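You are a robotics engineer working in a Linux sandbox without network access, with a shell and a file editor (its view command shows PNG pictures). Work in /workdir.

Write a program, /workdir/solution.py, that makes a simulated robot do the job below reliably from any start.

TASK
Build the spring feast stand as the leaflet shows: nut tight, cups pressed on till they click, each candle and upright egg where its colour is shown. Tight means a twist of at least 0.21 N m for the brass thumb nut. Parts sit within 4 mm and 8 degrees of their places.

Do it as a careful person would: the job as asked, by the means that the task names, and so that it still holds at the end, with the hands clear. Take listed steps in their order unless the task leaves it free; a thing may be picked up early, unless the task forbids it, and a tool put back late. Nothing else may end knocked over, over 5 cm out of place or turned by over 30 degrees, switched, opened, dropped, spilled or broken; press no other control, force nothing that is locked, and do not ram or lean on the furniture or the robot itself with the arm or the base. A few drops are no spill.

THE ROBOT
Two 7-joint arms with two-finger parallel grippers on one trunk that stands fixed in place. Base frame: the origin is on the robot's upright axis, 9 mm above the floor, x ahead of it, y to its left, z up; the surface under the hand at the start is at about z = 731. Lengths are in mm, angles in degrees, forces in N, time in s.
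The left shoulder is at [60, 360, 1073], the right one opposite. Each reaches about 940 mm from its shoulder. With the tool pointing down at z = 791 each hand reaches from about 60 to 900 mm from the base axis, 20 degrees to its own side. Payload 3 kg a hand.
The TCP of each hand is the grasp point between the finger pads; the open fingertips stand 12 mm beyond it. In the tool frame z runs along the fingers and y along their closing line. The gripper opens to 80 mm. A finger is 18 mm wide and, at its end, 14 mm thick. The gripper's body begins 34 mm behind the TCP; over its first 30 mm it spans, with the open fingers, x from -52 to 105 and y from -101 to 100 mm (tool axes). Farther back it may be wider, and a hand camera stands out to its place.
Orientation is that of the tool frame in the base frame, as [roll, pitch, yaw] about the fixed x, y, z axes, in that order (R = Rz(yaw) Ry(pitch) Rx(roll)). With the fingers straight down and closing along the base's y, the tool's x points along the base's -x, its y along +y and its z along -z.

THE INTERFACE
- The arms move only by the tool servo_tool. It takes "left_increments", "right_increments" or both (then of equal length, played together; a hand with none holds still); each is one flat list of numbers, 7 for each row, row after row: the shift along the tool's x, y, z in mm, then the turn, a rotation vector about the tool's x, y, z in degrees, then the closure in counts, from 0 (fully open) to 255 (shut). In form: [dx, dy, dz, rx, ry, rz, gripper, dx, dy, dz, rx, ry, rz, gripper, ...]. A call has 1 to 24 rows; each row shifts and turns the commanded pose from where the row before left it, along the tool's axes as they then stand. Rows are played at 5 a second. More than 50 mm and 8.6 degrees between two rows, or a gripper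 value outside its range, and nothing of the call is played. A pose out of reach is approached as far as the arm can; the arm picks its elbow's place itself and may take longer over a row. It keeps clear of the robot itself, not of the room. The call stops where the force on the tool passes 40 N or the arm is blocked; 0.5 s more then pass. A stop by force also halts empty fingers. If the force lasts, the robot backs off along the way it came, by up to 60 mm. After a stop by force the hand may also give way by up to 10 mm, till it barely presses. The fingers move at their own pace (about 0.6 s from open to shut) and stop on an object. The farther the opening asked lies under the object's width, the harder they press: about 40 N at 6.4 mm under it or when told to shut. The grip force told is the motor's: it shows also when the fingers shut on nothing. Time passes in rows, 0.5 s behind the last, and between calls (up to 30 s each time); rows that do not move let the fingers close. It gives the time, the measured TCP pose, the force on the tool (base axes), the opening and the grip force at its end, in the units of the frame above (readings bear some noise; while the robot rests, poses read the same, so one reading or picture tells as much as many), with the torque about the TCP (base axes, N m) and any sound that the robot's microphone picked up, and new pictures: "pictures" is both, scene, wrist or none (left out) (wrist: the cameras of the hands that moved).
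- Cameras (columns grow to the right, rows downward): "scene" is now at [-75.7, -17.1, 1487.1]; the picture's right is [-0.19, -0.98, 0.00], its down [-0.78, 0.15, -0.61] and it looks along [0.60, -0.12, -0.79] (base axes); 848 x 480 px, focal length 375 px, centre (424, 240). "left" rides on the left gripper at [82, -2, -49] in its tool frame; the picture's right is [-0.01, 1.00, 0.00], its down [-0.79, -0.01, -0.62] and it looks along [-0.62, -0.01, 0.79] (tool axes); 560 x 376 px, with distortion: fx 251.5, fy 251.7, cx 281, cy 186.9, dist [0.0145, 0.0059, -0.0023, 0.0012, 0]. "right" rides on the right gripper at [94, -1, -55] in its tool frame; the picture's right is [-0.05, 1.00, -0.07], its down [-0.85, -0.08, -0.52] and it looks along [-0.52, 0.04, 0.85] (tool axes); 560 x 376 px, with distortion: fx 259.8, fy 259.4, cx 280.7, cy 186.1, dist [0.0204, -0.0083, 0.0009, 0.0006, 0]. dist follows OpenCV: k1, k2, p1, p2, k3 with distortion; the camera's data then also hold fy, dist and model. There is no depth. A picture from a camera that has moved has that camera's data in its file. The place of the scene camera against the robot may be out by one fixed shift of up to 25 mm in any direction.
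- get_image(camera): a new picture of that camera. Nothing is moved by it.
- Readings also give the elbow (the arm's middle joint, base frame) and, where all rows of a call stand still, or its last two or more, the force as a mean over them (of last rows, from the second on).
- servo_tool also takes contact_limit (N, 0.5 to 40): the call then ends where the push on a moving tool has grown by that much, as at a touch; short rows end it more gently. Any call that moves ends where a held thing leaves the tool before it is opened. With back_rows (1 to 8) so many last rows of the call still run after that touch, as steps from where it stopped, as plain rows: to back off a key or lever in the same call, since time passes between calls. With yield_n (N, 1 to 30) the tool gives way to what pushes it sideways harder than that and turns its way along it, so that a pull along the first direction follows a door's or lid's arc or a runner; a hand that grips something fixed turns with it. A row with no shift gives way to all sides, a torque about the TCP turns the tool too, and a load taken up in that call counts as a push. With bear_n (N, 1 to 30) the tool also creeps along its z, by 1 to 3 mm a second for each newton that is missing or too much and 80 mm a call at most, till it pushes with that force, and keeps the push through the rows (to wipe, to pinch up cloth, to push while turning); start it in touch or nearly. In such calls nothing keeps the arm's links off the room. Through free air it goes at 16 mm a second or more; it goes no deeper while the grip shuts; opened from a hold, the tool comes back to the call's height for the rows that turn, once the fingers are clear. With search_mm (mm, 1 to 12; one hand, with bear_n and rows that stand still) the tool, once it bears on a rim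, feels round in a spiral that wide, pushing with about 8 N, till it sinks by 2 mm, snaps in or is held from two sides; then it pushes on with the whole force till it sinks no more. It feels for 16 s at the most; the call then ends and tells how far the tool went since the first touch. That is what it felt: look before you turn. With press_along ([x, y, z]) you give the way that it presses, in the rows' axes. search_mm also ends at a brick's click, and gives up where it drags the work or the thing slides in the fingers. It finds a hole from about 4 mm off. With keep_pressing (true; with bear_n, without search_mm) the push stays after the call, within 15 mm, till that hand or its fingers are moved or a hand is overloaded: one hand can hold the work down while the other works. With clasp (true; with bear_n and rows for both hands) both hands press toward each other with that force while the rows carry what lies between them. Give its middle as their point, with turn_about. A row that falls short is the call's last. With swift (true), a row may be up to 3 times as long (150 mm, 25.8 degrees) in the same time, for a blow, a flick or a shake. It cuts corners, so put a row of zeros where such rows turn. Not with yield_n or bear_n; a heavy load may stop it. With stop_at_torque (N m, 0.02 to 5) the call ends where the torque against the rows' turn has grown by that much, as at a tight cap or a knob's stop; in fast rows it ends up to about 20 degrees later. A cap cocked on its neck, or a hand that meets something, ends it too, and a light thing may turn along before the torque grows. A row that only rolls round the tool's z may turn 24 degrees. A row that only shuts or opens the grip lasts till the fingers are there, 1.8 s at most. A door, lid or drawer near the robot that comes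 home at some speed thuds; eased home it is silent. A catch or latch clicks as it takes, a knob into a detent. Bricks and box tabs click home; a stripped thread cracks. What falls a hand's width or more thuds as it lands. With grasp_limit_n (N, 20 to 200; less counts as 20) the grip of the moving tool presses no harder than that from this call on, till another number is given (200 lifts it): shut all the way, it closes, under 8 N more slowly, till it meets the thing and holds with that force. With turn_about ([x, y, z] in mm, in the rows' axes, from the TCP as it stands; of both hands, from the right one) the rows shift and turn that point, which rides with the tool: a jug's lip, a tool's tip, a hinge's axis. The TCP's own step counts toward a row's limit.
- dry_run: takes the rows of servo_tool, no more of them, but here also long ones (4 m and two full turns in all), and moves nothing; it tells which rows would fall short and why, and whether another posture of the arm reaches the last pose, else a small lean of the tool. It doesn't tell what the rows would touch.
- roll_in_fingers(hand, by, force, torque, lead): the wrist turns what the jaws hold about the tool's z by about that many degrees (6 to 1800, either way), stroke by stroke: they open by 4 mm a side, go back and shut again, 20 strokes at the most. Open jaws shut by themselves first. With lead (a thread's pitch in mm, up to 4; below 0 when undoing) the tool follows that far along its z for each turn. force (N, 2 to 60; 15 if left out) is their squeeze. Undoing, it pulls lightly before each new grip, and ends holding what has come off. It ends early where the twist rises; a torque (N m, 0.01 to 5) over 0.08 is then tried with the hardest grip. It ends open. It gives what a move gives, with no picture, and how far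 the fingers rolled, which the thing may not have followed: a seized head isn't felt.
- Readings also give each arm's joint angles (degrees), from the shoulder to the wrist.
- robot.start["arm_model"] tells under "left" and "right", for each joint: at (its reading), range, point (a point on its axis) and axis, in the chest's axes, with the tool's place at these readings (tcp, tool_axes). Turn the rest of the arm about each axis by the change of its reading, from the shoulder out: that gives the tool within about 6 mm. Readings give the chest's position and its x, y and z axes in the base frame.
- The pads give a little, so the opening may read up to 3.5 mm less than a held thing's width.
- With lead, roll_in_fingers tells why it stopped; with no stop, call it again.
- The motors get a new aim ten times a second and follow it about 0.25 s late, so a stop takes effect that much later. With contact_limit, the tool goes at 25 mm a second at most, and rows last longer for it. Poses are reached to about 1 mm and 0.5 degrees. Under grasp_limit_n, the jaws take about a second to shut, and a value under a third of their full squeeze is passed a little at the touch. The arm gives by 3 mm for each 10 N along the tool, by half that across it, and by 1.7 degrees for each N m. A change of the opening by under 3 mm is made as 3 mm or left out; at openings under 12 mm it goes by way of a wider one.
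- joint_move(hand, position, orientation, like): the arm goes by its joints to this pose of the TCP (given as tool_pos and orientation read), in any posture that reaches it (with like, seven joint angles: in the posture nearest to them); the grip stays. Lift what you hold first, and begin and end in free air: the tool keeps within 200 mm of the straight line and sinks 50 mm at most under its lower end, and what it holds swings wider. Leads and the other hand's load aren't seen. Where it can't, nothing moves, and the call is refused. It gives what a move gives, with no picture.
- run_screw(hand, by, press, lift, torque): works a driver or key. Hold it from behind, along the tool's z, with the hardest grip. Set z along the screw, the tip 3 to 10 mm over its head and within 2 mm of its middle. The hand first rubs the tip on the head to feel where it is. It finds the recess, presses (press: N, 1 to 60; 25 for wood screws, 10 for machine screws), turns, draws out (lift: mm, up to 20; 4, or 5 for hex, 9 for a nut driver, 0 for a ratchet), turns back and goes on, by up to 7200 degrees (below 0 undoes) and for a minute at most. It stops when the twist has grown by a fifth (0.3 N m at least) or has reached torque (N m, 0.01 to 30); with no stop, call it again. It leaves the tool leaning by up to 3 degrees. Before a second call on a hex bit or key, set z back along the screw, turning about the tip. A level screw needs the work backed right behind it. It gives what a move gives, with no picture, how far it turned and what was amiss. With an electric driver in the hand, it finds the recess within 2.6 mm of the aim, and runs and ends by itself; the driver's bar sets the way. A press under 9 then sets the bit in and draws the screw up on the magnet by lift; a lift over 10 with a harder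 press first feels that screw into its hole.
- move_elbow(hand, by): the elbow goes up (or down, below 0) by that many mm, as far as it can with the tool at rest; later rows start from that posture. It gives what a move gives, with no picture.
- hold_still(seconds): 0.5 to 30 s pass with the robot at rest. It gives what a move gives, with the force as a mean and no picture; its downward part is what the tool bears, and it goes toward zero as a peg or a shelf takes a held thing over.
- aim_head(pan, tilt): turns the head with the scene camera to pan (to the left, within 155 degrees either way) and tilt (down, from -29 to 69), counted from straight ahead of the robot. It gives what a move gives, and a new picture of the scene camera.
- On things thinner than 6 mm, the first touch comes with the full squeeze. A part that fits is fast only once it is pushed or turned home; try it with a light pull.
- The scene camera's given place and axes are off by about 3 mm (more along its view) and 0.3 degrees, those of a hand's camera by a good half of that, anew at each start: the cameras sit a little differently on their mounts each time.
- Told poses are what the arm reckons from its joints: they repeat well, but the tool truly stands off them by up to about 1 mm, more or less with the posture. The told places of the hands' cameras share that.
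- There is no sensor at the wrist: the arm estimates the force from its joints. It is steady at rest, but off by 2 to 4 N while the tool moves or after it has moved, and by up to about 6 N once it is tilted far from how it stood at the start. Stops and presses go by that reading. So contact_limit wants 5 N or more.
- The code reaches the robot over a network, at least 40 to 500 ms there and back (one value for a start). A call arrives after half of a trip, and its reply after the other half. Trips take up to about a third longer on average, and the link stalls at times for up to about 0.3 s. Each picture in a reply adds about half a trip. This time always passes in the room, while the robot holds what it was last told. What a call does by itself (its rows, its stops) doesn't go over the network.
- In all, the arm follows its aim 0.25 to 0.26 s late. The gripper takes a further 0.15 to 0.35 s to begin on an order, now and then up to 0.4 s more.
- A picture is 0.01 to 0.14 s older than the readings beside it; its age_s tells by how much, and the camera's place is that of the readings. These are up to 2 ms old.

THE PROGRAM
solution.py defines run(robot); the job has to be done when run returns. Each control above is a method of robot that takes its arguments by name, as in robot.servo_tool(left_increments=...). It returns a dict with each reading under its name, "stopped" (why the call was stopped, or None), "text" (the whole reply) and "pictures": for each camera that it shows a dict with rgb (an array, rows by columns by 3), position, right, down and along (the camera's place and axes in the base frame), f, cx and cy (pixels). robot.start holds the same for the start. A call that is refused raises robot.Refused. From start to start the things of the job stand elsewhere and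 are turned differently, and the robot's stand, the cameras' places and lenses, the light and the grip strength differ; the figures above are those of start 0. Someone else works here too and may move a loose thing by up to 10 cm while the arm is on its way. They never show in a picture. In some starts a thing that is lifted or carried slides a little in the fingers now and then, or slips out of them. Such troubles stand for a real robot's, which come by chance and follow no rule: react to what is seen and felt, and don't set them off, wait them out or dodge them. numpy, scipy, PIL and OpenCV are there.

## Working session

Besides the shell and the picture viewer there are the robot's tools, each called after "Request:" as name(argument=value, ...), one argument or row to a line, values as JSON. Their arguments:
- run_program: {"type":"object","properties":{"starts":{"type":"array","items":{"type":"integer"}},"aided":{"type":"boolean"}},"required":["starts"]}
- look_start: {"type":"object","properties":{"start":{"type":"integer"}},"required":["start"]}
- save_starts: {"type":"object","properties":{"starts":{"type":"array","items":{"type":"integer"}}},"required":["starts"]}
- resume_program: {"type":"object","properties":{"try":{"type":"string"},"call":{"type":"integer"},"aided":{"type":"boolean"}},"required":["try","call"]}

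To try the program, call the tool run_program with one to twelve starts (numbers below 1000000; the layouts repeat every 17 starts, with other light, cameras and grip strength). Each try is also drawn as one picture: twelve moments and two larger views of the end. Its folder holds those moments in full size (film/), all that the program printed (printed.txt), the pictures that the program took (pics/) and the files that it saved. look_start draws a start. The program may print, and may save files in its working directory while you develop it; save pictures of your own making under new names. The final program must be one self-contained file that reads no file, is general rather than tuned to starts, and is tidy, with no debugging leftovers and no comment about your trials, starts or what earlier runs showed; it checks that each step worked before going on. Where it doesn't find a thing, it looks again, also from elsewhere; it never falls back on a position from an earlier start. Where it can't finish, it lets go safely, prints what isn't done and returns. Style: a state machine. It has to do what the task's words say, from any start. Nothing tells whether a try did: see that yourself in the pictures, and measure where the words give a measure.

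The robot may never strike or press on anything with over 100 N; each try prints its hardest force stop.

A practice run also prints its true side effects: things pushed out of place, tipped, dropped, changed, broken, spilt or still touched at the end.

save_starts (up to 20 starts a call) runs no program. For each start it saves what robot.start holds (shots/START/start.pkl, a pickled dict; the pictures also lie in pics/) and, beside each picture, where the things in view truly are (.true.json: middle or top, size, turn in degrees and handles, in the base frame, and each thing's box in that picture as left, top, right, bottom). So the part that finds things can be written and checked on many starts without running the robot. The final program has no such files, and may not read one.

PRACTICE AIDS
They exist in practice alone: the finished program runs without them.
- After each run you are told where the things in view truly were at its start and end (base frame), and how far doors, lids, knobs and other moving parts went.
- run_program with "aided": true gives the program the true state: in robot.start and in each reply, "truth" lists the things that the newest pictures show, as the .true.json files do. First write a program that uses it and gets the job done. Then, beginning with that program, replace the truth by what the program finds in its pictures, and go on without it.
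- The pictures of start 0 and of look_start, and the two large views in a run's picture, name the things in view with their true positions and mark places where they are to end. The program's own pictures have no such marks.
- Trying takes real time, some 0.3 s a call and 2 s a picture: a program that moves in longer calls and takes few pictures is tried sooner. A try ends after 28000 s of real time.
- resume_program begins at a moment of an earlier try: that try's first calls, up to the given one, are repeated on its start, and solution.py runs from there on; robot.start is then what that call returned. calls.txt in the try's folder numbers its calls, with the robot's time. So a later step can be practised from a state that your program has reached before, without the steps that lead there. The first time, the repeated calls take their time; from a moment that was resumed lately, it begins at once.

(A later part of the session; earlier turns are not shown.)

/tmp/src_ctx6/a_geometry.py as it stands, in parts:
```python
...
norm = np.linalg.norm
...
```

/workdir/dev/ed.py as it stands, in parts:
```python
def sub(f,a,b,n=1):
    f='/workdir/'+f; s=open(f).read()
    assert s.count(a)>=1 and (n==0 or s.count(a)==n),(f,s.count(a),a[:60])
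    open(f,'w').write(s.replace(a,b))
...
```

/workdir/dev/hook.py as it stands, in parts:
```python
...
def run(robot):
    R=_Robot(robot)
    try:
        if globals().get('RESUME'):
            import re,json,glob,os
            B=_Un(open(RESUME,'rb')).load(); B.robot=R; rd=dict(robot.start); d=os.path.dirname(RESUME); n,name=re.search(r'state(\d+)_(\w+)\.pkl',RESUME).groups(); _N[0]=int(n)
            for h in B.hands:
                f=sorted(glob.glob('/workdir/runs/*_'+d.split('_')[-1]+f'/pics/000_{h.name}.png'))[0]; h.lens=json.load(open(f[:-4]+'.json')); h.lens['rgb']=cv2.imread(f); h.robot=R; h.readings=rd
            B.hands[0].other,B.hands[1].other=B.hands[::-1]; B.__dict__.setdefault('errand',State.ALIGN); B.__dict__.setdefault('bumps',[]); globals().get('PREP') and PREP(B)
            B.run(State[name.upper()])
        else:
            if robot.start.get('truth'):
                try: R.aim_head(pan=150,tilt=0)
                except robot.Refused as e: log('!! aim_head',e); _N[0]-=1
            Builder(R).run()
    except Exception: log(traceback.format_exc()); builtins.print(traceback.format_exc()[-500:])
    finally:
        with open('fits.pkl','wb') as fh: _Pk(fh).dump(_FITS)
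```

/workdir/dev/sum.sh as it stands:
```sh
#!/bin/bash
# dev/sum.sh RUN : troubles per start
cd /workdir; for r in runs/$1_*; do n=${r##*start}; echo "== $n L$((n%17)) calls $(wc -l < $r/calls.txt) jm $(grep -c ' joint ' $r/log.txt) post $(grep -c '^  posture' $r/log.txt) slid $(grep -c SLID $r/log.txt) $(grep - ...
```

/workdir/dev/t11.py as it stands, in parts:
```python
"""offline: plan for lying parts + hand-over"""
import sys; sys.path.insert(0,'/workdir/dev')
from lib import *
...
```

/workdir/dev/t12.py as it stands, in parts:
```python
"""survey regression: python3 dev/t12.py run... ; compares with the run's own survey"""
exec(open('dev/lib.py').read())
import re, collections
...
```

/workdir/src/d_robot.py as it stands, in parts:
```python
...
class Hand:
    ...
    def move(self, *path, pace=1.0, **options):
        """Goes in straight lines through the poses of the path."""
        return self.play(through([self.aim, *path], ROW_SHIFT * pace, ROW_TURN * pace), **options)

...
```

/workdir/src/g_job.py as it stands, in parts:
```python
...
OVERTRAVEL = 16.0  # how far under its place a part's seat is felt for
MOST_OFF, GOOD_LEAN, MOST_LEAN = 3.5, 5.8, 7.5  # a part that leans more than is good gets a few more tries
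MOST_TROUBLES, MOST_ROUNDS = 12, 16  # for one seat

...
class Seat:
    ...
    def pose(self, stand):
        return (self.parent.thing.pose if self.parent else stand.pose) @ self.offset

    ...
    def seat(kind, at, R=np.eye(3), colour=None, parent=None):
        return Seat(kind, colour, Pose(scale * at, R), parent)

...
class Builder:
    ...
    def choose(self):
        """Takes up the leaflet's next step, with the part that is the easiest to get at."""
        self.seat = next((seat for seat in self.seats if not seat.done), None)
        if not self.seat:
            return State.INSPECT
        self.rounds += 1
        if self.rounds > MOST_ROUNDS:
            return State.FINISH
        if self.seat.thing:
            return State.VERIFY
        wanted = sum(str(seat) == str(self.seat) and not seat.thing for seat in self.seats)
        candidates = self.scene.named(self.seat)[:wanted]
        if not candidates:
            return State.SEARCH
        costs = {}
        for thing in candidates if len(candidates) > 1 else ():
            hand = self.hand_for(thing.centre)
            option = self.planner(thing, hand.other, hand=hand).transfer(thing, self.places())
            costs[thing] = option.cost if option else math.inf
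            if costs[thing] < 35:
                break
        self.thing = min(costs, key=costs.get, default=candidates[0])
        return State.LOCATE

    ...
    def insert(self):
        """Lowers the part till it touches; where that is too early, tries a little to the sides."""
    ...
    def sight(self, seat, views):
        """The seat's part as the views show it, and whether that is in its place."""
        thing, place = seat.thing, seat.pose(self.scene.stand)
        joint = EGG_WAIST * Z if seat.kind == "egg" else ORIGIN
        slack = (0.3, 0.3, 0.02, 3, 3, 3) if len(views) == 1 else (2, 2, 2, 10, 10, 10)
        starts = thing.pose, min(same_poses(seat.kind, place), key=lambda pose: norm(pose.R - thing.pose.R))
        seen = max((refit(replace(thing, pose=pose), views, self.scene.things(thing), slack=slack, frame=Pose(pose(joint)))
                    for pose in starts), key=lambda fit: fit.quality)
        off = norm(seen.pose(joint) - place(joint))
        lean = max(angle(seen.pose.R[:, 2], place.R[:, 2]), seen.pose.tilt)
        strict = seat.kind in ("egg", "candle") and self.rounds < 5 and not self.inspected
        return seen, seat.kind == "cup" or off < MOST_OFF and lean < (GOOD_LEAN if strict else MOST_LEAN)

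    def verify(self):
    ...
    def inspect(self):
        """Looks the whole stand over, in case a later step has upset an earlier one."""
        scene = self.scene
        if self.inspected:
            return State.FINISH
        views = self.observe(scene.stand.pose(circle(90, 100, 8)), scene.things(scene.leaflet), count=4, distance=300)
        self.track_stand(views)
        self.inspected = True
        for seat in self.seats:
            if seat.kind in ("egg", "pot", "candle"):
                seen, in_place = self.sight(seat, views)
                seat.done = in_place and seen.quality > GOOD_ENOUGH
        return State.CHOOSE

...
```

```bash
cd /workdir && sed -n 215,383p src/e_scene.py
```

```text
        if match > max(0.3, 0.75 * scored[0][0]) and all(abs(wrap(yaw - other, period)) > 15 + period / 40 for other in chosen):
            chosen[yaw] = pose
    return list(chosen.values())


def propped(thing):
    """The thing in all the slanted poses that it might have if it leans on something."""
    for tilt, yaw in itertools.product((18, 40, 65), range(0, 360, 45)):
        R = turn(turn(Z, yaw)[:, 0], tilt) @ (thing.pose.R if thing.kind in ("arm", "hub") else np.eye(3))
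        yield replace(thing, pose=Pose(thing.centre - R @ thing.shape.centre, R))


class Scene:
    """What is known of the table and of the things on it."""

    def __init__(self, views):
        fit = find_stand(views)
        self.scale = fit.scale
        self.stand = self.thing("stand", None, fit.pose, fit.support)
        self.table, self.bounds = find_table(views, fit.pose)
        self.leaflet = Thing("leaflet", None, leaflet_shape(), *find_leaflet(views, self.stand, self.table))
        self.loose, self.built, self.fittings = [], [], np.zeros((0, 3))

    def thing(self, kind, colour, pose, quality=1.0):
        return Thing(kind, colour, shape_of(kind, colour, self.scale), pose, quality)

    @property
    def z(self):
        return self.table.p[2]

    def things(self, *but):
        return [t for t in (self.stand, self.leaflet, *self.built, *self.loose) if t not in but]

    def room(self, points, front=0.0):
        """How far inside the table's outline the points are, with the front edge moved out by that much."""
        xy = self.table.local(points)[..., :2]
        return np.minimum(xy - self.bounds[0] + (front, 0), self.bounds[1] - xy).min(-1)

    def rescale(self, pose, factor):
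        self.scale *= factor
        self.stand.pose, self.table.p[2] = pose, pose.p[2]
        for thing in (self.stand, *self.loose):
            thing.shape = shape_of(thing.kind, thing.colour, self.scale)

    def move_stand(self, pose):
        move, self.stand.pose = pose @ self.stand.pose.inverse, pose
        for thing in self.built:
            thing.pose = move @ thing.pose
        if norm(move(pose.p) - pose.p) > 8:  # what was seen there meanwhile was the stand itself
            self.loose = [thing for thing in self.loose if norm(flat(thing.centre - pose.p)) > self.scale * TRAY_RADIUS]

    def track_stand(self, views):
        """Follows the stand, which is light and may have been shifted. Tells whether it was seen."""
        stand, eggs = self.stand, [thing for thing in self.built if thing.kind == "egg"]
        for reaches in ((8, 5, 3, 2), (40, 25, 15, 8, 5, 3, 2)):
            fit = fit_shape(stand.shape, stand.pose, views, self.things(stand, *eggs), (5, 5, 0.01, 0.001, 0.001, 1),
                            reaches, riders=eggs)
            if fit.support > 0.4:
                self.move_stand(fit.pose)
                return True
        return False

    def floor(self, point):
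        """The height of what a thing at this point would come to rest on: the mounted dish, or the table."""
        for dish in (thing for thing in self.built if thing.kind == "dish"):
            if norm(flat(point - dish.pose.p)) < DISH_RADIUS and point[2] > dish.pose.p[2]:
                return dish.pose.p[2] + DISH_FLOOR
        return self.z

    def guesses(self, colour, pixel, floor, view, views, usual):
        """Parts of the colour that may lie at the pixel, resting in the usual way or in the others."""
        for kind, tint, _ in PARTS:
            shape = shape_of(kind, tint, self.scale)
            if colour in shape.colours or (colour, tint) == ("brass", "yellow"):
                for rest, period in RESTS[kind][:1] if usual else RESTS[kind][1:]:
                    spot = view.on_level(pixel, floor + 4 + 0.6 * np.ptp(shape.vertices @ turn(rest)[2]))
                    for pose in likely_poses(shape, rest, period, spot, views, floor + 4):
                        yield self.thing(kind, tint, pose)

    def settle(self, thing, views, others, reaches=(6, 4, 3, 2)):
        """Fits a loose thing; where it could not be resting, it counts for nothing."""
        tip = 10 if thing.kind == "arm" or thing.pose.tilt > 10 else 2
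        thing = refit(thing, views, others, slack=(10, 10, 3, tip, tip, 20), reaches=reaches)
        if thing.kind != "arm" and thing.pose.tilt < (12 if thing.kind in ("egg", "candle") else 4) and len(reaches) > 2:
            upright = replace(thing, pose=thing.pose.turned(turn(swing(thing.pose.R[:, 2], Z)), thing.centre))
            thing = refit(upright, views, others, slack=(3, 3, 1, 0.001, 0.001, 3), reaches=(2,))
        foot = thing.pose(thing.shape.vertices)[:, 2].min() - self.floor(thing.centre)
        printed = self.leaflet.shape.contains(self.leaflet.pose.local(thing.centre), 4)
        mounted = any(other.kind == thing.kind and norm(other.centre - thing.centre) < 15 for other in self.built)
        possible = -7 < foot < 20 and self.room(thing.centre) > 0 and not printed and not mounted
        return thing if possible else replace(thing, quality=0.0, evidence=0.0)

    def identify(self, colour, blob, view, views):
        """The part that best explains a patch of colour in the view, or None."""
        def cover(thing):
            return cv2.dilate(view.silhouette([thing]), np.ones((3, 3)))[blob[:, 1], blob[:, 0]].mean()

        def worth(thing):
            return thing.evidence * cover(thing) * (1.3 if thing.pose.tilt < (30 if thing.kind == "arm" else 10) else 1)

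        pixel, others, best = np.median(blob, axis=0), self.things(), []
        floor = self.floor(view.on_level(pixel, self.z + ROD_TOP))
        views = best_views(views, view.on_level(pixel, floor + 28), 25, others)
        for how in ("usual", "unusual", "propped") if views else ():
            if how != "propped":
                guesses = self.guesses(colour, pixel, floor, view, views, how == "usual")
            else:
                guesses = [guess for thing in best if thing.evidence > 10 for guess in propped(thing)]
            rough = [self.settle(guess, views[:2], others, (9, 4)) for guess in guesses]
            best += [self.settle(thing, views, others) for thing in sorted(rough, key=worth)[-4:]]
            best = sorted(best, key=worth)[-1:]
            if best and best[0].quality > 0.65 and cover(best[0]) > 0.9:
                break
        return best[0] if best and cover(best[0]) > 0.3 else None

    def detect(self, views, colours=ALIKE):
        """Adds the parts that the views show besides the known ones."""
        for colour, alike in colours.items():
            masks = [view.silhouette(self.things(), alike) | view.covered for view in views]
            blobs = [(blob, view) for view, mask in zip(views, masks) for blob in view.blobs(colour, mask)]
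            new = []
            for blob, view in sorted(blobs, key=lambda item: -len(item[0])):
                blob = blob[cv2.dilate(view.silhouette(new), np.ones((7, 7)))[blob[:, 1], blob[:, 0]] == 0]
                if len(blob) < 25:
                    continue
                spot = view.on_level(np.median(blob, axis=0), self.z + 28)
                if (len(blob) < 120 * view.zoom(spot) ** 2 or self.room(spot) < -10
                        or not view.sees(spot[None], [self.leaflet])[0]):
                    continue
                thing = self.identify(colour, blob, view, views)
                if thing and thing.quality > GOOD_ENOUGH:
                    new.append(thing)
                    self.loose.append(thing)
        self.prune()

    def prune(self):
        """Of two things in the same place, only the likelier stays."""
        for weak, strong in itertools.combinations(sorted(self.loose, key=lambda thing: thing.quality), 2):
            hollow = (weak.kind == "dish") != (strong.kind == "dish")
            if weak in self.loose and not hollow and max(weak.share_in(strong), strong.share_in(weak)) > 0.2:
                self.loose.remove(weak)
        self.loose = [thing for thing in self.loose if all(thing.share_in(egg) < 0.2 for egg in self.built if egg.kind == "egg")]

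    def named(self, name):
        """The loose things of this colour and kind, the likeliest first."""
        return sorted((thing for thing in self.loose if str(thing) == str(name)),
                      key=lambda thing: 0.15 * (thing.pose.tilt > 30) - thing.quality)

    def review(self, views, sought=None):
        """Brings the loose things up to date with fresh views. Doubtful ones have to hold their own against new guesses."""
        doubtful = []
        for thing in list(self.loose):
            others, core = self.things(thing), thing.pose(thing.shape.core)
            showing = [view for view in views
                       if thing is sought or view.zoom(thing.centre) > 0.6 and view.sees(core, others).mean() > 0.7]
            if showing:
                fresh = self.settle(thing, showing, others)
                if len(showing) > 1 and fresh.quality > 0.65 and fresh.pose.tilt < 30:
                    thing.pose, thing.quality = fresh.pose, fresh.quality
                elif len(showing) > 1 or fresh.quality < 0.25:
                    self.loose.remove(thing)
                    doubtful += [fresh] if fresh.quality > 0.5 else []
        self.detect(views)
        self.loose += doubtful
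        self.prune()
        if sought and sought.colour == "red" and not self.named(sought):
            self.detect(views, {"red": ("red",)})  # it may lie on the copper tray
```

```bash
cd /workdir && cat > /tmp/e.py <<'E'
import sys; sys.path.insert(0,'/workdir/dev')
from ed import *
f='src/g_job.py'
sub(f,'''MOST_OFF, GOOD_LEAN, MOST_LEAN = 3.5, 5.8, 7.5  # a part that leans more than is good gets a few more tries
''','''WELL, ENOUGH, ROUGHLY = (3.5, 5.8), (3.5, 7.5), (8, 25)  # by how many mm and degrees a part may be off its place
FREE_STANDING = ("egg", "pot", "candle")
''')
sub(f,'''        strict = seat.kind in ("egg", "candle") and self.rounds < 5 and not self.inspected
        return seen, seat.kind == "cup" or off < MOST_OFF and lean < (GOOD_LEAN if strict else MOST_LEAN)
''','''        most_off, most_lean = WELL if seat.kind in FREE_STANDING and self.rounds < 5 and not self.inspected else ENOUGH
        if seat.kind == "egg" and any(other.kind == "arm" for other in self.scene.built):
            most_off, most_lean = ROUGHLY  # under the arms, too little of it shows to tell more
        return seen, seat.kind == "cup" or off < most_off and lean < most_lean
''')
sub(f,'''            if seat.kind in ("egg", "pot", "candle"):
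                seen, in_place''','''            if seat.kind in FREE_STANDING:
                seen, in_place''')
sub(f,'''        self.seat = next((seat for seat in self.seats if not seat.done), None)
''','''        for seat in self.seats if self.scene.jolted else ():
            seat.done &= seat.kind not in FREE_STANDING
        self.scene.jolted = False
        self.seat = next((seat for seat in self.seats if not seat.done), None)
''')
f='src/e_scene.py'
sub(f,'''        self.loose, self.built, self.fittings = [], [], np.zeros((0, 3))
''','''        self.loose, self.built, self.fittings = [], [], np.zeros((0, 3))
        self.jolted = False  # whether the stand has been shifted so far that what stands on it has to be looked at again
''')
sub(f,'''        if norm(move(pose.p) - pose.p) > 8:  # what was seen there meanwhile was the stand itself
''','''        if norm(move(pose.p) - pose.p) > 8:  # what was seen there meanwhile was the stand itself
            self.jolted = True
''')
sub('dev/hook.py',"B.__dict__.setdefault('bumps',[]);","B.__dict__.setdefault('bumps',[]); B.scene.__dict__.setdefault('jolted',False);")
sub('dev/lib.py',"B.__dict__.setdefault('bumps',[]);","B.__dict__.setdefault('bumps',[]); B.scene.__dict__.setdefault('jolted',False);")
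E
python3 /tmp/e.py && ./mk "RESUME='/workdir/runs/030_start52/state0576_plan.pkl'" && head -3 runs/030_start52/log.txt | cut -c1-150; grep -B12 -m1 'does not go into' runs/030_start37/log.txt | cut -c1-130 | tail -4; grep -n 'hold dish\|= dish' runs/030_start37/log.txt | cut -c1-170;  grep -n 'hold hub\|= hub' runs/030_start44/log.txt | cut -c1-170
```

```text
   #1 r aim_h 0 pan=150 tilt=0 (479.1 -252.2 979.9) F(0 0 -0) M 0.0 w 80.0 j3 8 j7 13 
SURVEY  #1 t3
   #2 l servo 2 (622.5 185.5 1089.4) F(-0 -0 -0) M 0.11 w 80.0 j3 6 j7 18 
   #303 l servo 1 contac=9.0 (441.5 -168.2 874.5) F(2 1 -2) M 0.02 w 1.9 j3 19 j7 36 
   #304 l servo 10 contac=6.5 (441.5 -168.0 870.2) F(4 1 -1) M 0.09 w 1.9 j3 19 j7 36 {'stopped': 'stopped in row 5 (left hand): t
   #305 l servo 2 (441.3 -168.0 874.2) F(3 -1 -2) M 0.0 w 1.9 j3 19 j7 36 
!! insert (dish): the part does not go into its seat
376:  = dish (471.2 271.1 757.5) tilt 0.0 q 0.91 err(0.2 0.1 0.5) tilt 0/0 dyaw 0 | ALIGN cost 10 lean 13 spin -10
392:  hold dish ref 241 q 0.55 0.51 prior err(0.5 -0.8 -0.9) tilt 13/13 dyaw 0
463:  hold dish ref 241 q 0.55 0.10 0.57 0.58 0.16 0.59 0.52 0.50 prior err(0.6 -0.5 -5.0) tilt 13/13 dyaw 0 SLID (0.1 -0.1 4.9) r0.4 now err(0.7 -0.5 -0.2) tilt 13/13 dy
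185:  = hub (386.5 294.4 750.1) tilt 0.0 q 0.88 err(0.5 -0.6 0.1) tilt 0/0 dyaw 0 | ALIGN cost 42 lean 12 spin 28
201:  hold hub ref 124 q 0.88 0.86 prior err(-0.4 -0.1 0.4) tilt 0/0 dyaw 0
272:  hold hub ref 124 q 0.88 0.20 0.72 0.49 0.53 0.83 0.79 0.70 prior err(0.7 0.2 -5.1) tilt 0/0 dyaw -0 SLID (-1.1 0.0 5.0) r0.2 now err(-0.4 0.2 -0.1) tilt 0/0 dyaw -0
```

Request:
resume_program(
  try="030_start52",
  call=576,
  aided=true,
)

```text
start 52: the program ran to its end; ended at 1428 s after 147 calls; force stops 0; side effects: none; picture: runs/031_start52/film.png
truly, at the start (base frame, mm): copper feast stand middle [475.0, 21.0, 796.0], turned -100.0 degrees; walnut hub block middle [395.0, 315.0, 752.0], turned 70.0 degrees; copper top dish middle [381.0, 420.0, 756.0], turned -121.0 degrees; ribboned wheat pot middle [632.0, 127.0, 761.0], turned -176.0 degrees; brass candle arm middle [718.0, 237.0, 748.0], turned 172.0 degrees; red feast candle middle [546.0, -380.0, 783.0], turned 81.0 degrees; red wooden egg middle [490.0, -485.0, 759.0], turned 120.0 degrees; brass candle arm middle [798.0, 312.0, 748.0], turned 161.0 degrees; blue feast candle middle [538.0, -241.0, 783.0], turned -26.0 degrees; blue wooden egg middle [467.0, -282.0, 769.0], turned -35.0 degrees; brass candle arm middle [498.0, 505.0, 749.0], turned 93.0 degrees; green feast candle middle [541.0, -280.0, 783.0], turned 118.0 degrees; green wooden egg middle [504.0, -190.0, 767.0], turned -53.0 degrees; brass candle arm middle [315.0, 349.0, 748.0], turned 100.0 degrees; yellow feast candle middle [536.0, -441.0, 783.0], turned 33.0 degrees; yellow wooden egg middle [459.0, -346.0, 769.0], turned 87.0 degrees
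truly, at the end (base frame, mm): copper feast stand middle [474.0, 19.0, 796.0], turned -100.0 degrees; ribboned wheat pot middle [474.0, 18.0, 888.0], turned -52.0 degrees; red feast candle middle [460.0, -71.0, 893.0], turned 100.0 degrees; blue feast candle middle [566.0, 2.0, 892.0], turned -64.0 degrees; green feast candle middle [491.0, 110.0, 892.0], turned 147.0 degrees; yellow feast candle middle [384.0, 35.0, 892.0], turned 76.0 degrees; yellow wooden egg middle [521.0, -48.0, 765.0], turned 46.0 degrees; candle board middle [449.0, -313.0, 748.0], turned -97.0 degrees
The feast stand is built.
```

```bash
cd /workdir && dev/sum.sh 031; ./mk ""
```

```text
== 52 L1 calls 723 jm 1 post 0 slid 0  1 HAND_OVER 1 PUSH   
```

Request:
run_program(
  starts=[73,59,60,62,46,47,65,49,50,51],
  aided=true,
)

```text
start 73: the program ran to its end; ended at 573 s after 310 calls; force stops 0; side effects: none; picture: runs/032_start73/film.png
truly, at the start (base frame, mm): copper feast stand middle [535.0, 106.0, 808.0], turned -90.0 degrees; walnut hub block middle [504.0, 418.0, 761.0], turned -89.0 degrees; copper top dish middle [498.0, 536.0, 765.0], turned 174.0 degrees; ribboned wheat pot middle [849.0, 528.0, 770.0], turned -106.0 degrees; brass candle arm middle [625.0, 335.0, 765.0], turned -47.0 degrees; red feast candle middle [589.0, -145.0, 793.0], turned 7.0 degrees; red wooden egg middle [368.0, -359.0, 768.0], turned 14.0 degrees; brass candle arm middle [685.0, 337.0, 765.0], turned -44.0 degrees; yellow feast candle middle [596.0, -232.0, 793.0], turned -154.0 degrees; yellow wooden egg middle [514.0, -148.0, 779.0], turned -97.0 degrees; brass candle arm middle [422.0, 560.0, 756.0], turned 79.0 degrees; green feast candle middle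 [610.0, -283.0, 793.0], turned 16.0 degrees; green wooden egg middle [390.0, -273.0, 777.0], turned 120.0 degrees; brass candle arm middle [390.0, 428.0, 756.0], turned 100.0 degrees; blue feast candle middle [615.0, -54.0, 793.0], turned -14.0 degrees; blue wooden egg middle [515.0, -216.0, 779.0], turned -104.0 degrees
truly, at the end (base frame, mm): copper feast stand middle [535.0, 104.0, 808.0], turned -91.0 degrees; walnut hub block middle [484.0, 464.0, 761.0], turned 159.0 degrees; copper top dish middle [498.0, 536.0, 765.0], turned 174.0 degrees; ribboned wheat pot middle [849.0, 528.0, 770.0], turned -106.0 degrees; brass candle arm middle [625.0, 335.0, 765.0], turned -47.0 degrees; red feast candle middle [589.0, -144.0, 793.0], turned 7.0 degrees; red wooden egg middle [597.0, 164.0, 775.0], turned -115.0 degrees; brass candle arm middle [685.0, 337.0, 765.0], turned -44.0 degrees; yellow feast candle middle [596.0, -232.0, 793.0], turned -154.0 degrees; yellow wooden egg middle [475.0, 165.0, 775.0], turned -147.0 degrees; brass candle arm middle [422.0, 560.0, 756.0], turned 79.0 degrees; green feast candle middle [610.0, -283.0, 793.0], turned 16.0 degrees; green wooden egg middle [474.0, 44.0, 775.0], turned 24.0 degrees; brass candle arm middle [390.0, 428.0, 756.0], turned 100.0 degrees; blue feast candle middle [615.0, -54.0, 793.0], turned -14.0 degrees; blue wooden egg middle [595.0, 43.0, 775.0], turned 22.0 degrees
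Not done: hub, arm, arm, arm, arm, dish,

start 59: the program ran to its end; ended at 1267 s after 704 calls; force stops 0; side effects: none; picture: runs/032_start59/film.png
truly, at the start (base frame, mm): copper feast stand middle [447.0, -52.0, 808.0], turned -82.0 degrees; walnut hub block middle [341.0, 252.0, 762.0], turned -99.0 degrees; copper top dish middle [381.0, 345.0, 766.0], turned 97.0 degrees; ribboned wheat pot middle [389.0, 172.0, 796.0], turned 34.0 degrees; brass candle arm middle [621.0, 271.0, 757.0], turned -109.0 degrees; red feast candle middle [515.0, -477.0, 794.0], turned -67.0 degrees; red wooden egg middle [436.0, -325.0, 780.0], turned 98.0 degrees; brass candle arm middle [511.0, 152.0, 766.0], turned -166.0 degrees; yellow feast candle middle [549.0, -380.0, 794.0], turned -159.0 degrees; yellow wooden egg middle [435.0, -392.0, 780.0], turned -32.0 degrees; brass candle arm middle [425.0, 461.0, 757.0], turned -142.0 degrees; green feast candle middle [530.0, -327.0, 794.0], turned -164.0 degrees; green wooden egg middle [368.0, -453.0, 778.0], turned -157.0 degrees; brass candle arm middle [531.0, 393.0, 764.0], turned -95.0 degrees; blue feast candle middle [516.0, -246.0, 794.0], turned 2.0 degrees; blue wooden egg middle [255.0, 20.0, 769.0], turned 105.0 degrees
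truly, at the end (base frame, mm): copper feast stand middle [448.0, -51.0, 808.0], turned -82.0 degrees; copper top dish middle [449.0, -50.0, 861.0], turned 30.0 degrees; ribboned wheat pot middle [448.0, -51.0, 904.0], turned 17.0 degrees; brass candle arm middle [391.0, -59.0, 845.0], turned -172.0 degrees; red feast candle middle [462.0, -146.0, 910.0], turned -44.0 degrees; red wooden egg middle [500.0, 17.0, 776.0], turned 83.0 degrees; brass candle arm middle [506.0, -43.0, 846.0], turned 8.0 degrees; yellow feast candle middle [544.0, -37.0, 910.0], turned -122.0 degrees; yellow wooden egg middle [381.0, 0.0, 776.0], turned -100.0 degrees; brass candle arm middle [456.0, -109.0, 846.0], turned -82.0 degrees; green feast candle middle [435.0, 45.0, 909.0], turned -148.0 degrees; green wooden egg middle [397.0, -119.0, 776.0], turned -129.0 degrees; brass candle arm middle [440.0, 7.0, 845.0], turned 98.0 degrees; blue feast candle middle [353.0, -64.0, 909.0], turned 33.0 degrees; blue wooden egg middle [516.0, -102.0, 776.0], turned 146.0 degrees; brass candle cup middle [354.0, -64.0, 871.0], turned -28.0 degrees
The feast stand is built.

start 60: the program ran to its end; ended at 1525 s after 640 calls; force stops 0; side effects: none; picture: runs/032_start60/film.png
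truly, at the start (base frame, mm): copper feast stand middle [540.0, -142.0, 800.0], turned -82.0 degrees; walnut hub block middle [441.0, 178.0, 757.0], turned 76.0 degrees; copper top dish middle [489.0, 277.0, 760.0], turned -125.0 degrees; ribboned wheat pot middle [503.0, 63.0, 788.0], turned 0.0 degrees; brass candle arm middle [713.0, -23.0, 752.0], turned -66.0 degrees; red feast candle middle [595.0, -382.0, 787.0], turned 43.0 degrees; red wooden egg middle [398.0, -570.0, 763.0], turned -136.0 degrees; brass candle arm middle [674.0, 57.0, 745.0], turned -171.0 degrees; blue feast candle middle [602.0, -346.0, 787.0], turned 162.0 degrees; blue wooden egg middle [679.0, -366.0, 763.0], turned -85.0 degrees; brass candle arm middle [815.0, 235.0, 752.0], turned 135.0 degrees; green feast candle middle [556.0, -476.0, 787.0], turned 65.0 degrees; green wooden egg middle [504.0, -392.0, 773.0], turned -124.0 degrees; brass candle arm middle [365.0, 27.0, 752.0], turned -89.0 degrees; yellow feast candle middle [542.0, -540.0, 787.0], turned 32.0 degrees; yellow wooden egg middle [492.0, -454.0, 773.0], turned 121.0 degrees
truly, at the end (base frame, mm): copper feast stand middle [524.0, -156.0, 800.0], turned -95.0 degrees; walnut hub block middle [524.0, -156.0, 827.0], turned 84.0 degrees; copper top dish middle [525.0, -156.0, 849.0], turned -170.0 degrees; brass candle arm middle [519.0, -210.0, 835.0], turned -96.0 degrees; red feast candle middle [595.0, -383.0, 787.0], turned 43.0 degrees; red wooden egg middle [586.0, -105.0, 770.0], turned -116.0 degrees; brass candle arm middle [530.0, -102.0, 835.0], turned 84.0 degrees; blue feast candle middle [601.0, -347.0, 787.0], turned 162.0 degrees; blue wooden egg middle [474.0, -94.0, 770.0], turned 129.0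 degrees; brass candle arm middle [470.0, -151.0, 835.0], turned 174.0 degrees; green feast candle middle [556.0, -476.0, 787.0], turned 65.0 degrees; green wooden egg middle [463.0, -206.0, 770.0], turned 165.0 degrees; brass candle arm middle [579.0, -161.0, 835.0], turned -6.0 degrees; yellow feast candle middle [542.0, -541.0, 787.0], turned 32.0 degrees; yellow wooden egg middle [575.0, -217.0, 770.0], turned 180.0 degrees; brass thumb nut middle [524.0, -156.0, 855.0], turned -101.0 degrees
Not done: nut, cup, cup, cup, cup, pot,

start 62: the program ran to its end; ended at 1286 s after 743 calls; force stops 0; side effects: none; picture: runs/032_start62/film.png
truly, at the start (base frame, mm): copper feast stand middle [550.0, 81.0, 807.0], turned -96.0 degrees; walnut hub block middle [401.0, 346.0, 760.0], turned -154.0 degrees; copper top dish middle [424.0, 444.0, 764.0], turned -86.0 degrees; ribboned wheat pot middle [342.0, 172.0, 785.0], turned -89.0 degrees; brass candle arm middle [657.0, 518.0, 755.0], turned 114.0 degrees; red feast candle middle [648.0, -358.0, 793.0], turned -57.0 degrees; red wooden egg middle [749.0, -363.0, 767.0], turned -149.0 degrees; brass candle arm middle [688.0, 190.0, 755.0], turned -79.0 degrees; blue feast candle middle [628.0, -270.0, 793.0], turned 3.0 degrees; blue wooden egg middle [518.0, -90.0, 776.0], turned -115.0 degrees; brass candle arm middle [346.0, 564.0, 755.0], turned 32.0 degrees; green feast candle middle [656.0, -128.0, 793.0], turned 93.0 degrees; green wooden egg middle [558.0, -191.0, 779.0], turned -155.0 degrees; brass candle arm middle [411.0, 268.0, 763.0], turned 69.0 degrees; yellow feast candle middle [649.0, -225.0, 793.0], turned 49.0 degrees; yellow wooden egg middle [555.0, -259.0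, 779.0], turned 158.0 degrees
truly, at the end (base frame, mm): copper feast stand middle [550.0, 81.0, 807.0], turned -96.0 degrees; copper top dish middle [550.0, 80.0, 860.0], turned 6.0 degrees; ribboned wheat pot middle [549.0, 80.0, 904.0], turned -86.0 degrees; brass candle arm middle [491.0, 87.0, 845.0], turned 173.0 degrees; red feast candle middle [539.0, -17.0, 909.0], turned -36.0 degrees; red wooden egg middle [617.0, 135.0, 775.0], turned 179.0 degrees; brass candle arm middle [543.0, 22.0, 845.0], turned -97.0 degrees; blue feast candle middle [647.0, 69.0, 909.0], turned 2.0 degrees; blue wooden egg middle [496.0, 148.0, 775.0], turned -165.0 degrees; brass candle arm middle [557.0, 139.0, 845.0], turned 83.0 degrees; green feast candle middle [561.0, 178.0, 909.0], turned 111.0 degrees; green wooden egg middle [483.0, 27.0, 775.0], turned -103.0 degrees; yellow feast candle middle [453.0, 92.0, 909.0], turned 46.0 degrees; yellow wooden egg middle [604.0, 14.0, 775.0], turned 124.0 degrees; brass candle cup middle [454.0, 92.0, 871.0], turned -41.0 degrees; brass candle cup middle [561.0, 176.0, 871.0], turned 79.0 degrees
The feast stand is built.

start 46: the program ran to its end; ended at 511 s after 270 calls; force stops 0; side effects: none; picture: runs/032_start46/film.png
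truly, at the start (base frame, mm): copper feast stand middle [576.0, -26.0, 797.0], turned -96.0 degrees; walnut hub block middle [449.0, 273.0, 751.0], turned 73.0 degrees; copper top dish middle [478.0, 376.0, 755.0], turned 88.0 degrees; ribboned wheat pot middle [667.0, 156.0, 784.0], turned -94.0 degrees; brass candle arm middle [840.0, 299.0, 747.0], turned 19.0 degrees; red feast candle middle [645.0, -279.0, 783.0], turned 151.0 degrees; red wooden egg middle [531.0, -494.0, 758.0], turned -148.0 degrees; brass candle arm middle [744.0, 191.0, 747.0], turned 97.0 degrees; blue feast candle middle [665.0, -220.0, 783.0], turned -154.0 degrees; blue wooden egg middle [745.0, -299.0, 758.0], turned -76.0 degrees; brass candle arm middle [728.0, 411.0, 749.0], turned -5.0 degrees; green feast candle middle [692.0, -417.0, 783.0], turned 109.0 degrees; green wooden egg middle [591.0, -364.0, 769.0], turned -26.0 degrees; brass candle arm middle [452.0, 467.0, 747.0], turned 34.0 degrees; yellow feast candle middle [693.0, -330.0, 783.0], turned -132.0 degrees; yellow wooden egg middle [583.0, -298.0, 769.0], turned 147.0 degrees
truly, at the end (base frame, mm): copper feast stand middle [628.0, -16.0, 797.0], turned -95.0 degrees; walnut hub block middle [628.0, -16.0, 826.0], turned -6.0 degrees; copper top dish middle [479.0, 380.0, 758.0], turned 88.0 degrees; ribboned wheat pot middle [667.0, 156.0, 784.0], turned -94.0 degrees; brass candle arm middle [513.0, 430.0, 753.0], turned -145.0 degrees; red feast candle middle [645.0, -278.0, 783.0], turned 151.0 degrees; red wooden egg middle [692.0, 38.0, 765.0], turned -2.0 degrees; brass candle arm middle [571.0, -10.0, 834.0], turned 174.0 degrees; blue feast candle middle [665.0, -220.0, 783.0], turned -154.0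 degrees; blue wooden egg middle [575.0, 49.0, 765.0], turned 96.0 degrees; brass candle arm middle [622.0, -73.0, 833.0], turned -96.0 degrees; green feast candle middle [692.0, -416.0, 783.0], turned 109.0 degrees; green wooden egg middle [564.0, -69.0, 765.0], turned -36.0 degrees; brass candle arm middle [685.0, -22.0, 834.0], turned -6.0 degrees; yellow feast candle middle [693.0, -329.0, 783.0], turned -132.0 degrees; yellow wooden egg middle [682.0, -80.0, 765.0], turned 156.0 degrees
Not done: arm, dish, nut, cup, cup, cup,

start 47: the program ran to its end; ended at 1431 s after 704 calls; force stops 0; side effects: none; picture: runs/032_start47/film.png
truly, at the start (base frame, mm): copper feast stand middle [551.0, -121.0, 810.0], turned -97.0 degrees; walnut hub block middle [422.0, 200.0, 763.0], turned -163.0 degrees; copper top dish middle [475.0, 324.0, 767.0], turned 132.0 degrees; ribboned wheat pot middle [370.0, -64.0, 788.0], turned -4.0 degrees; brass candle arm middle [681.0, 213.0, 767.0], turned -105.0 degrees; red feast candle middle [616.0, -425.0, 796.0], turned 131.0 degrees; red wooden egg middle [490.0, -609.0, 770.0], turned 119.0 degrees; brass candle arm middle [626.0, 391.0, 758.0], turned 174.0 degrees; blue feast candle middle [589.0, -363.0, 796.0], turned -13.0 degrees; blue wooden egg middle [308.0, -497.0, 770.0], turned 33.0 degrees; brass candle arm middle [625.0, 252.0, 767.0], turned -148.0 degrees; green feast candle middle [578.0, -522.0, 796.0], turned 35.0 degrees; green wooden egg middle [503.0, -388.0, 781.0], turned 123.0 degrees; brass candle arm middle [547.0, 140.0, 767.0], turned 113.0 degrees; yellow feast candle middle [594.0, -314.0, 796.0], turned -29.0 degrees; yellow wooden egg middle [508.0, -457.0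, 781.0], turned -45.0 degrees
truly, at the end (base frame, mm): copper feast stand middle [551.0, -121.0, 810.0], turned -97.0 degrees; walnut hub block middle [551.0, -121.0, 839.0], turned 174.0 degrees; copper top dish middle [550.0, -121.0, 864.0], turned 106.0 degrees; ribboned wheat pot middle [552.0, -120.0, 908.0], turned 2.0 degrees; brass candle arm middle [492.0, -115.0, 848.0], turned 174.0 degrees; red feast candle middle [541.0, -219.0, 913.0], turned 137.0 degrees; red wooden egg middle [619.0, -68.0, 777.0], turned 122.0 degrees; brass candle arm middle [545.0, -180.0, 848.0], turned -96.0 degrees; blue feast candle middle [649.0, -131.0, 913.0], turned -39.0 degrees; blue wooden egg middle [498.0, -53.0, 777.0], turned 124.0 degrees; brass candle arm middle [610.0, -127.0, 848.0], turned -6.0 degrees; green feast candle middle [562.0, -23.0, 913.0], turned 63.0 degrees; green wooden egg middle [483.0, -174.0, 777.0], turned 108.0 degrees; brass candle arm middle [558.0, -62.0, 848.0], turned 84.0 degrees; yellow feast candle middle [454.0, -110.0, 913.0], turned -7.0 degrees; yellow wooden egg middle [604.0, -189.0, 777.0], turned -45.0 degrees
The feast stand is built.

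start 65: the program ran to its end; ended at 1476 s after 846 calls; force stops 0; side effects: none; picture: runs/032_start65/film.png
truly, at the start (base frame, mm): copper feast stand middle [484.0, 116.0, 805.0], turned -101.0 degrees; walnut hub block middle [332.0, 377.0, 761.0], turned -143.0 degrees; copper top dish middle [336.0, 493.0, 764.0], turned 137.0 degrees; brass candle arm middle [639.0, 581.0, 756.0], turned -52.0 degrees; red feast candle middle [568.0, -120.0, 791.0], turned -159.0 degrees; red wooden egg middle [700.0, -263.0, 767.0], turned -56.0 degrees; brass candle arm middle [479.0, 265.0, 756.0], turned -172.0 degrees; yellow feast candle middle [611.0, -224.0, 791.0], turned -17.0 degrees; yellow wooden egg middle [525.0, -249.0, 778.0], turned -35.0 degrees; brass candle arm middle [397.0, 627.0, 756.0], turned -91.0 degrees; green feast candle middle [611.0, -273.0, 791.0], turned -154.0 degrees; green wooden egg middle [508.0, -187.0, 777.0], turned 9.0 degrees; brass candle arm middle [394.0, 338.0, 765.0], turned -2.0 degrees; blue feast candle middle [579.0, -173.0, 791.0], turned 125.0 degrees; blue wooden egg middle [725.0, -198.0, 767.0], turned 172.0 degrees; brass thumb nut middle [538.0, 377.0, 758.0], turned 51.0 degrees
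truly, at the end (base frame, mm): copper feast stand middle [481.0, 115.0, 805.0], turned -103.0 degrees; copper top dish middle [481.0, 115.0, 854.0], turned 114.0 degrees; ribboned wheat pot middle [480.0, 115.0, 896.0], turned 156.0 degrees; brass candle arm middle [535.0, 103.0, 840.0], turned -13.0 degrees; red feast candle middle [460.0, 26.0, 901.0], turned -148.0 degrees; red wooden egg middle [549.0, 159.0, 774.0], turned 94.0 degrees; brass candle arm middle [427.0, 128.0, 840.0], turned 167.0 degrees; yellow feast candle middle [570.0, 95.0, 900.0], turned -40.0 degrees; yellow wooden egg middle [437.0, 183.0, 774.0], turned -132.0 degrees; brass candle arm middle [493.0, 169.0, 840.0], turned 77.0 degrees; green feast candle middle [502.0, 205.0, 900.0], turned -128.0 degrees; green wooden egg middle [413.0, 72.0, 774.0], turned 22.0 degrees; brass candle arm middle [468.0, 61.0, 840.0], turned -103.0 degrees; blue feast candle middle [392.0, 136.0, 900.0], turned 179.0 degrees; blue wooden egg middle [524.0, 47.0, 774.0], turned 174.0 degrees; brass candle cup middle [393.0, 136.0, 864.0], turned 100.0 degrees
The feast stand is built.

start 49: the program ran to its end; ended at 1644 s after 770 calls; force stops 0; side effects: none; picture: runs/032_start49/film.png
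truly, at the start (base frame, mm): copper feast stand middle [485.0, 140.0, 801.0], turned -87.0 degrees; walnut hub block middle [377.0, 385.0, 757.0], turned 129.0 degrees; copper top dish middle [398.0, 481.0, 761.0], turned 30.0 degrees; ribboned wheat pot middle [282.0, 482.0, 781.0], turned -110.0 degrees; brass candle arm middle [562.0, 486.0, 761.0], turned -37.0 degrees; red feast candle middle [595.0, -148.0, 788.0], turned 88.0 degrees; red wooden egg middle [702.0, -241.0, 764.0], turned 179.0 degrees; brass candle arm middle [462.0, 630.0, 753.0], turned 134.0 degrees; blue feast candle middle [598.0, -190.0, 788.0], turned -48.0 degrees; blue wooden egg middle [305.0, 127.0, 764.0], turned -1.0 degrees; brass candle arm middle [724.0, 447.0, 753.0], turned 34.0 degrees; green feast candle middle [607.0, -317.0, 788.0], turned 114.0 degrees; green wooden egg middle [509.0, -197.0, 774.0], turned -112.0 degrees; brass candle arm middle [643.0, 220.0, 753.0], turned 87.0 degrees; yellow feast candle middle [598.0, -233.0, 788.0], turned -5.0 degrees; yellow wooden egg middle [514.0, -260.0, 774.0], turned 129.0 degrees
truly, at the end (base frame, mm): copper feast stand middle [482.0, 139.0, 801.0], turned -88.0 degrees; copper top dish middle [482.0, 139.0, 851.0], turned 15.0 degrees; ribboned wheat pot middle [482.0, 139.0, 892.0], turned -140.0 degrees; brass candle arm middle [537.0, 142.0, 836.0], turned 3.0 degrees; red feast candle middle [486.0, 47.0, 897.0], turned 92.0 degrees; red wooden egg middle [537.0, 199.0, 770.0], turned -121.0 degrees; brass candle arm middle [427.0, 137.0, 836.0], turned -177.0 degrees; blue feast candle middle [573.0, 144.0, 897.0], turned -71.0 degrees; blue wooden egg middle [423.0, 194.0, 770.0], turned 10.0 degrees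; brass candle arm middle [484.0, 84.0, 836.0], turned -87.0 degrees; green wooden egg middle [427.0, 80.0, 770.0], turned -45.0 degrees; brass candle arm middle [479.0, 195.0, 836.0], turned 93.0 degrees; yellow feast candle middle [390.0, 135.0, 897.0], turned -1.0 degrees; yellow wooden egg middle [541.0, 84.0, 770.0], turned 99.0 degrees; brass candle cup middle [392.0, 135.0, 861.0], turned 123.0 degrees; brass candle cup middle [478.0, 230.0, 861.0], turned 60.0 degrees
The feast stand is built.

start 50: the program ran to its end; ended at 1507 s after 809 calls; force stops 0; side effects: none; picture: runs/032_start50/film.png
truly, at the start (base frame, mm): copper feast stand middle [558.0, -1.0, 793.0], turned -82.0 degrees; walnut hub block middle [531.0, 293.0, 749.0], turned -163.0 degrees; copper top dish middle [551.0, 415.0, 753.0], turned 132.0 degrees; ribboned wheat pot middle [421.0, 312.0, 773.0], turned 90.0 degrees; brass candle arm middle [815.0, 345.0, 744.0], turned -125.0 degrees; red feast candle middle [647.0, -275.0, 780.0], turned -98.0 degrees; red wooden egg middle [720.0, -175.0, 749.0], turned -44.0 degrees; brass candle arm middle [713.0, 512.0, 744.0], turned 137.0 degrees; blue feast candle middle [628.0, -176.0, 780.0], turned -126.0 degrees; blue wooden egg middle [504.0, -170.0, 764.0], turned 135.0 degrees; brass candle arm middle [545.0, 496.0, 744.0], turned 155.0 degrees; green feast candle middle [625.0, -213.0, 780.0], turned 29.0 degrees; green wooden egg middle [550.0, -254.0, 766.0], turned -177.0 degrees; brass candle arm middle [608.0, 206.0, 753.0], turned -89.0 degrees; yellow feast candle middle [655.0, -395.0, 780.0], turned -127.0 degrees; yellow wooden egg middle [560.0, -317.0, 766.0], turned 100.0 degrees
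truly, at the end (base frame, mm): copper feast stand middle [554.0, -1.0, 793.0], turned -83.0 degrees; copper top dish middle [554.0, -2.0, 844.0], turned 93.0 degrees; ribboned wheat pot middle [554.0, -1.0, 885.0], turned 73.0 degrees; brass candle arm middle [547.0, 54.0, 829.0], turned 97.0 degrees; red feast candle middle [565.0, -93.0, 890.0], turned -89.0 degrees; red wooden egg middle [607.0, 59.0, 762.0], turned 137.0 degrees; brass candle arm middle [498.0, -8.0, 829.0], turned -173.0 degrees; blue feast candle middle [646.0, 10.0, 890.0], turned -166.0 degrees; blue wooden egg middle [490.0, 49.0, 762.0], turned 140.0 degrees; brass candle arm middle [560.0, -57.0, 829.0], turned -83.0 degrees; green feast candle middle [543.0, 91.0, 890.0], turned 49.0 degrees; green wooden egg middle [503.0, -65.0, 762.0], turned 180.0 degrees; yellow feast candle middle [463.0, -12.0, 891.0], turned -101.0 degrees; yellow wooden egg middle [618.0, -52.0, 762.0], turned 133.0 degrees; brass candle cup middle [464.0, -12.0, 854.0], turned 63.0 degrees; brass candle cup middle [565.0, -92.0, 853.0], turned 60.0 degrees
The feast stand is built.

start 51: the program ran to its end; ended at 1474 s after 758 calls; force stops 0; side effects: none; picture: runs/032_start51/film.png
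truly, at the start (base frame, mm): copper feast stand middle [446.0, -135.0, 795.0], turned -78.0 degrees; walnut hub block middle [372.0, 144.0, 749.0], turned -91.0 degrees; copper top dish middle [398.0, 239.0, 753.0], turned -64.0 degrees; ribboned wheat pot middle [400.0, 58.0, 783.0], turned -112.0 degrees; brass candle arm middle [719.0, 219.0, 744.0], turned 77.0 degrees; red feast candle middle [502.0, -433.0, 781.0], turned -96.0 degrees; red wooden egg middle [232.0, -415.0, 756.0], turned 89.0 degrees; brass candle arm middle [592.0, 84.0, 752.0], turned -151.0 degrees; blue feast candle middle [521.0, -397.0, 781.0], turned -153.0 degrees; blue wooden egg middle [416.0, -495.0, 767.0], turned 162.0 degrees; brass candle arm middle [595.0, 203.0, 756.0], turned 83.0 degrees; green feast candle middle [497.0, -524.0, 781.0], turned 23.0 degrees; green wooden egg middle [426.0, -429.0, 767.0], turned 81.0 degrees; brass candle arm middle [597.0, 2.0, 749.0], turned -14.0 degrees; yellow feast candle middle [516.0, -558.0, 781.0], turned 126.0 degrees; yellow wooden egg middle [506.0, -341.0, 765.0], turned -114.0 degrees
truly, at the end (base frame, mm): copper feast stand middle [434.0, -136.0, 795.0], turned -91.0 degrees; copper top dish middle [434.0, -137.0, 848.0], turned -55.0 degrees; ribboned wheat pot middle [434.0, -136.0, 891.0], turned -125.0 degrees; brass candle arm middle [493.0, -137.0, 832.0], turned -1.0 degrees; red feast candle middle [433.0, -233.0, 896.0], turned -109.0 degrees; red wooden egg middle [495.0, -77.0, 763.0], turned 105.0 degrees; brass candle arm middle [435.0, -78.0, 832.0], turned 89.0 degrees; blue feast candle middle [531.0, -138.0, 896.0], turned -54.0 degrees; blue wooden egg middle [375.0, -76.0, 763.0], turned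 96.0 degrees; brass candle arm middle [376.0, -136.0, 832.0], turned 179.0 degrees; green feast candle middle [435.0, -40.0, 896.0], turned -36.0 degrees; green wooden egg middle [374.0, -196.0, 763.0], turned 64.0 degrees; brass candle arm middle [434.0, -195.0, 832.0], turned -91.0 degrees; yellow feast candle middle [338.0, -135.0, 896.0], turned 164.0 degrees; yellow wooden egg middle [494.0, -197.0, 763.0], turned -79.0 degrees; brass candle cup middle [436.0, -41.0, 858.0], turned 74.0 degrees
The feast stand is built.
```

```bash
cd /workdir; dev/sum.sh 032 14
```

```text
== 46 L12 calls 269 jm 0 post 0 slid 0  15 SET_ASIDE   
1 align (red egg): the stand is not where it was
13 set_aside (arm): no free way for the hand
1 Not done: arm, dish, nut, cup, cup, cup, cup, pot, blue candle, green candle, yellow ca
== 47 L13 calls 704 jm 1 post 0 slid 0    twist top 879.00 over seat 1.54  
== 49 L15 calls 770 jm 0 post 7 slid 0  3 SET_ASIDE    twist top 864.40 over seat -0.19  
1 insert (nut): the part does not go into its seat
2 align (cup): the hand fell short of its goal
== 50 L16 calls 807 jm 4 post 1 slid 1  5 SET_ASIDE    twist top 857.50 over seat 0.36  
1 locate (yellow egg): the part can't be made out
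1 align (arm): there is no room to put the part down
1 pick (nut): the part is not where it was
1 locate (nut): the part is not where it was
== 51 L0 calls 758 jm 0 post 0 slid 0    twist top 862.30 over seat -0.80   1 'heard': 'thud' 
1 The red egg sits askew, and is set anew.
1 align (nut): the nut slipped out of the fingers
== 59 L8 calls 703 jm 0 post 0 slid 0  1 SET_ASIDE    twist top 875.20 over seat 0.55  
1 locate (red egg): the part is not where it was
1 pick (cup): the part is not where it was
1 locate (cup): the part is not where it was
== 60 L9 calls 640 jm 1 post 0 slid 0  1 HAND_OVER 7 PUSH 1 SET_ASIDE    twist top 862.60 over seat -0.72  
4 pick (arm): the hand met something on its way to the part
1 tighten (nut): the nut has come off the rod
2 locate (nut): the part is not where it was
1 push (nut): the part is not where it was
1 locate (nut): the part is not where it was
1 plan (nut): there is no room to take the part
1 locate (nut): the part is not where it was
1 plan (nut): there is no room to take the part
1 locate (nut): the part is not where it was
1 Not done: nut, cup, cup, cup, cup, pot, blue candle, green candle, yellow candle, red c
== 62 L11 calls 743 jm 0 post 0 slid 0  1 SET_ASIDE    twist top 874.90 over seat -0.30  
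1 insert (arm): no free way for the hand
1 pick (cup): the part is not where it was
1 locate (cup): the part is not where it was
1 locate (cup): the part can't be made out
== 65 L14 calls 845 jm 1 post 1 slid 2  1 HAND_OVER    twist top 867.70 over seat -0.52  
1 pick (arm): the arm slipped out of the fingers
2 pick (arm): the fingers missed the part
1 locate (nut): the part is not where it was
1 pick (nut): the part is not where it was
2 locate (nut): the part is not where it was
== 73 L5 calls 309 jm 1 post 1 slid 0  10 SET_ASIDE   
1 align (red egg): there is no room to put the part down
2 pick (hub): the part is not where it was
2 insert (hub): the part does not go into its seat
9 set_aside (hub): there is no room to put the part down
1 Not done: hub, arm, arm, arm, arm, dish, nut, cup, cup, cup, cup, pot, yellow candle, g
```

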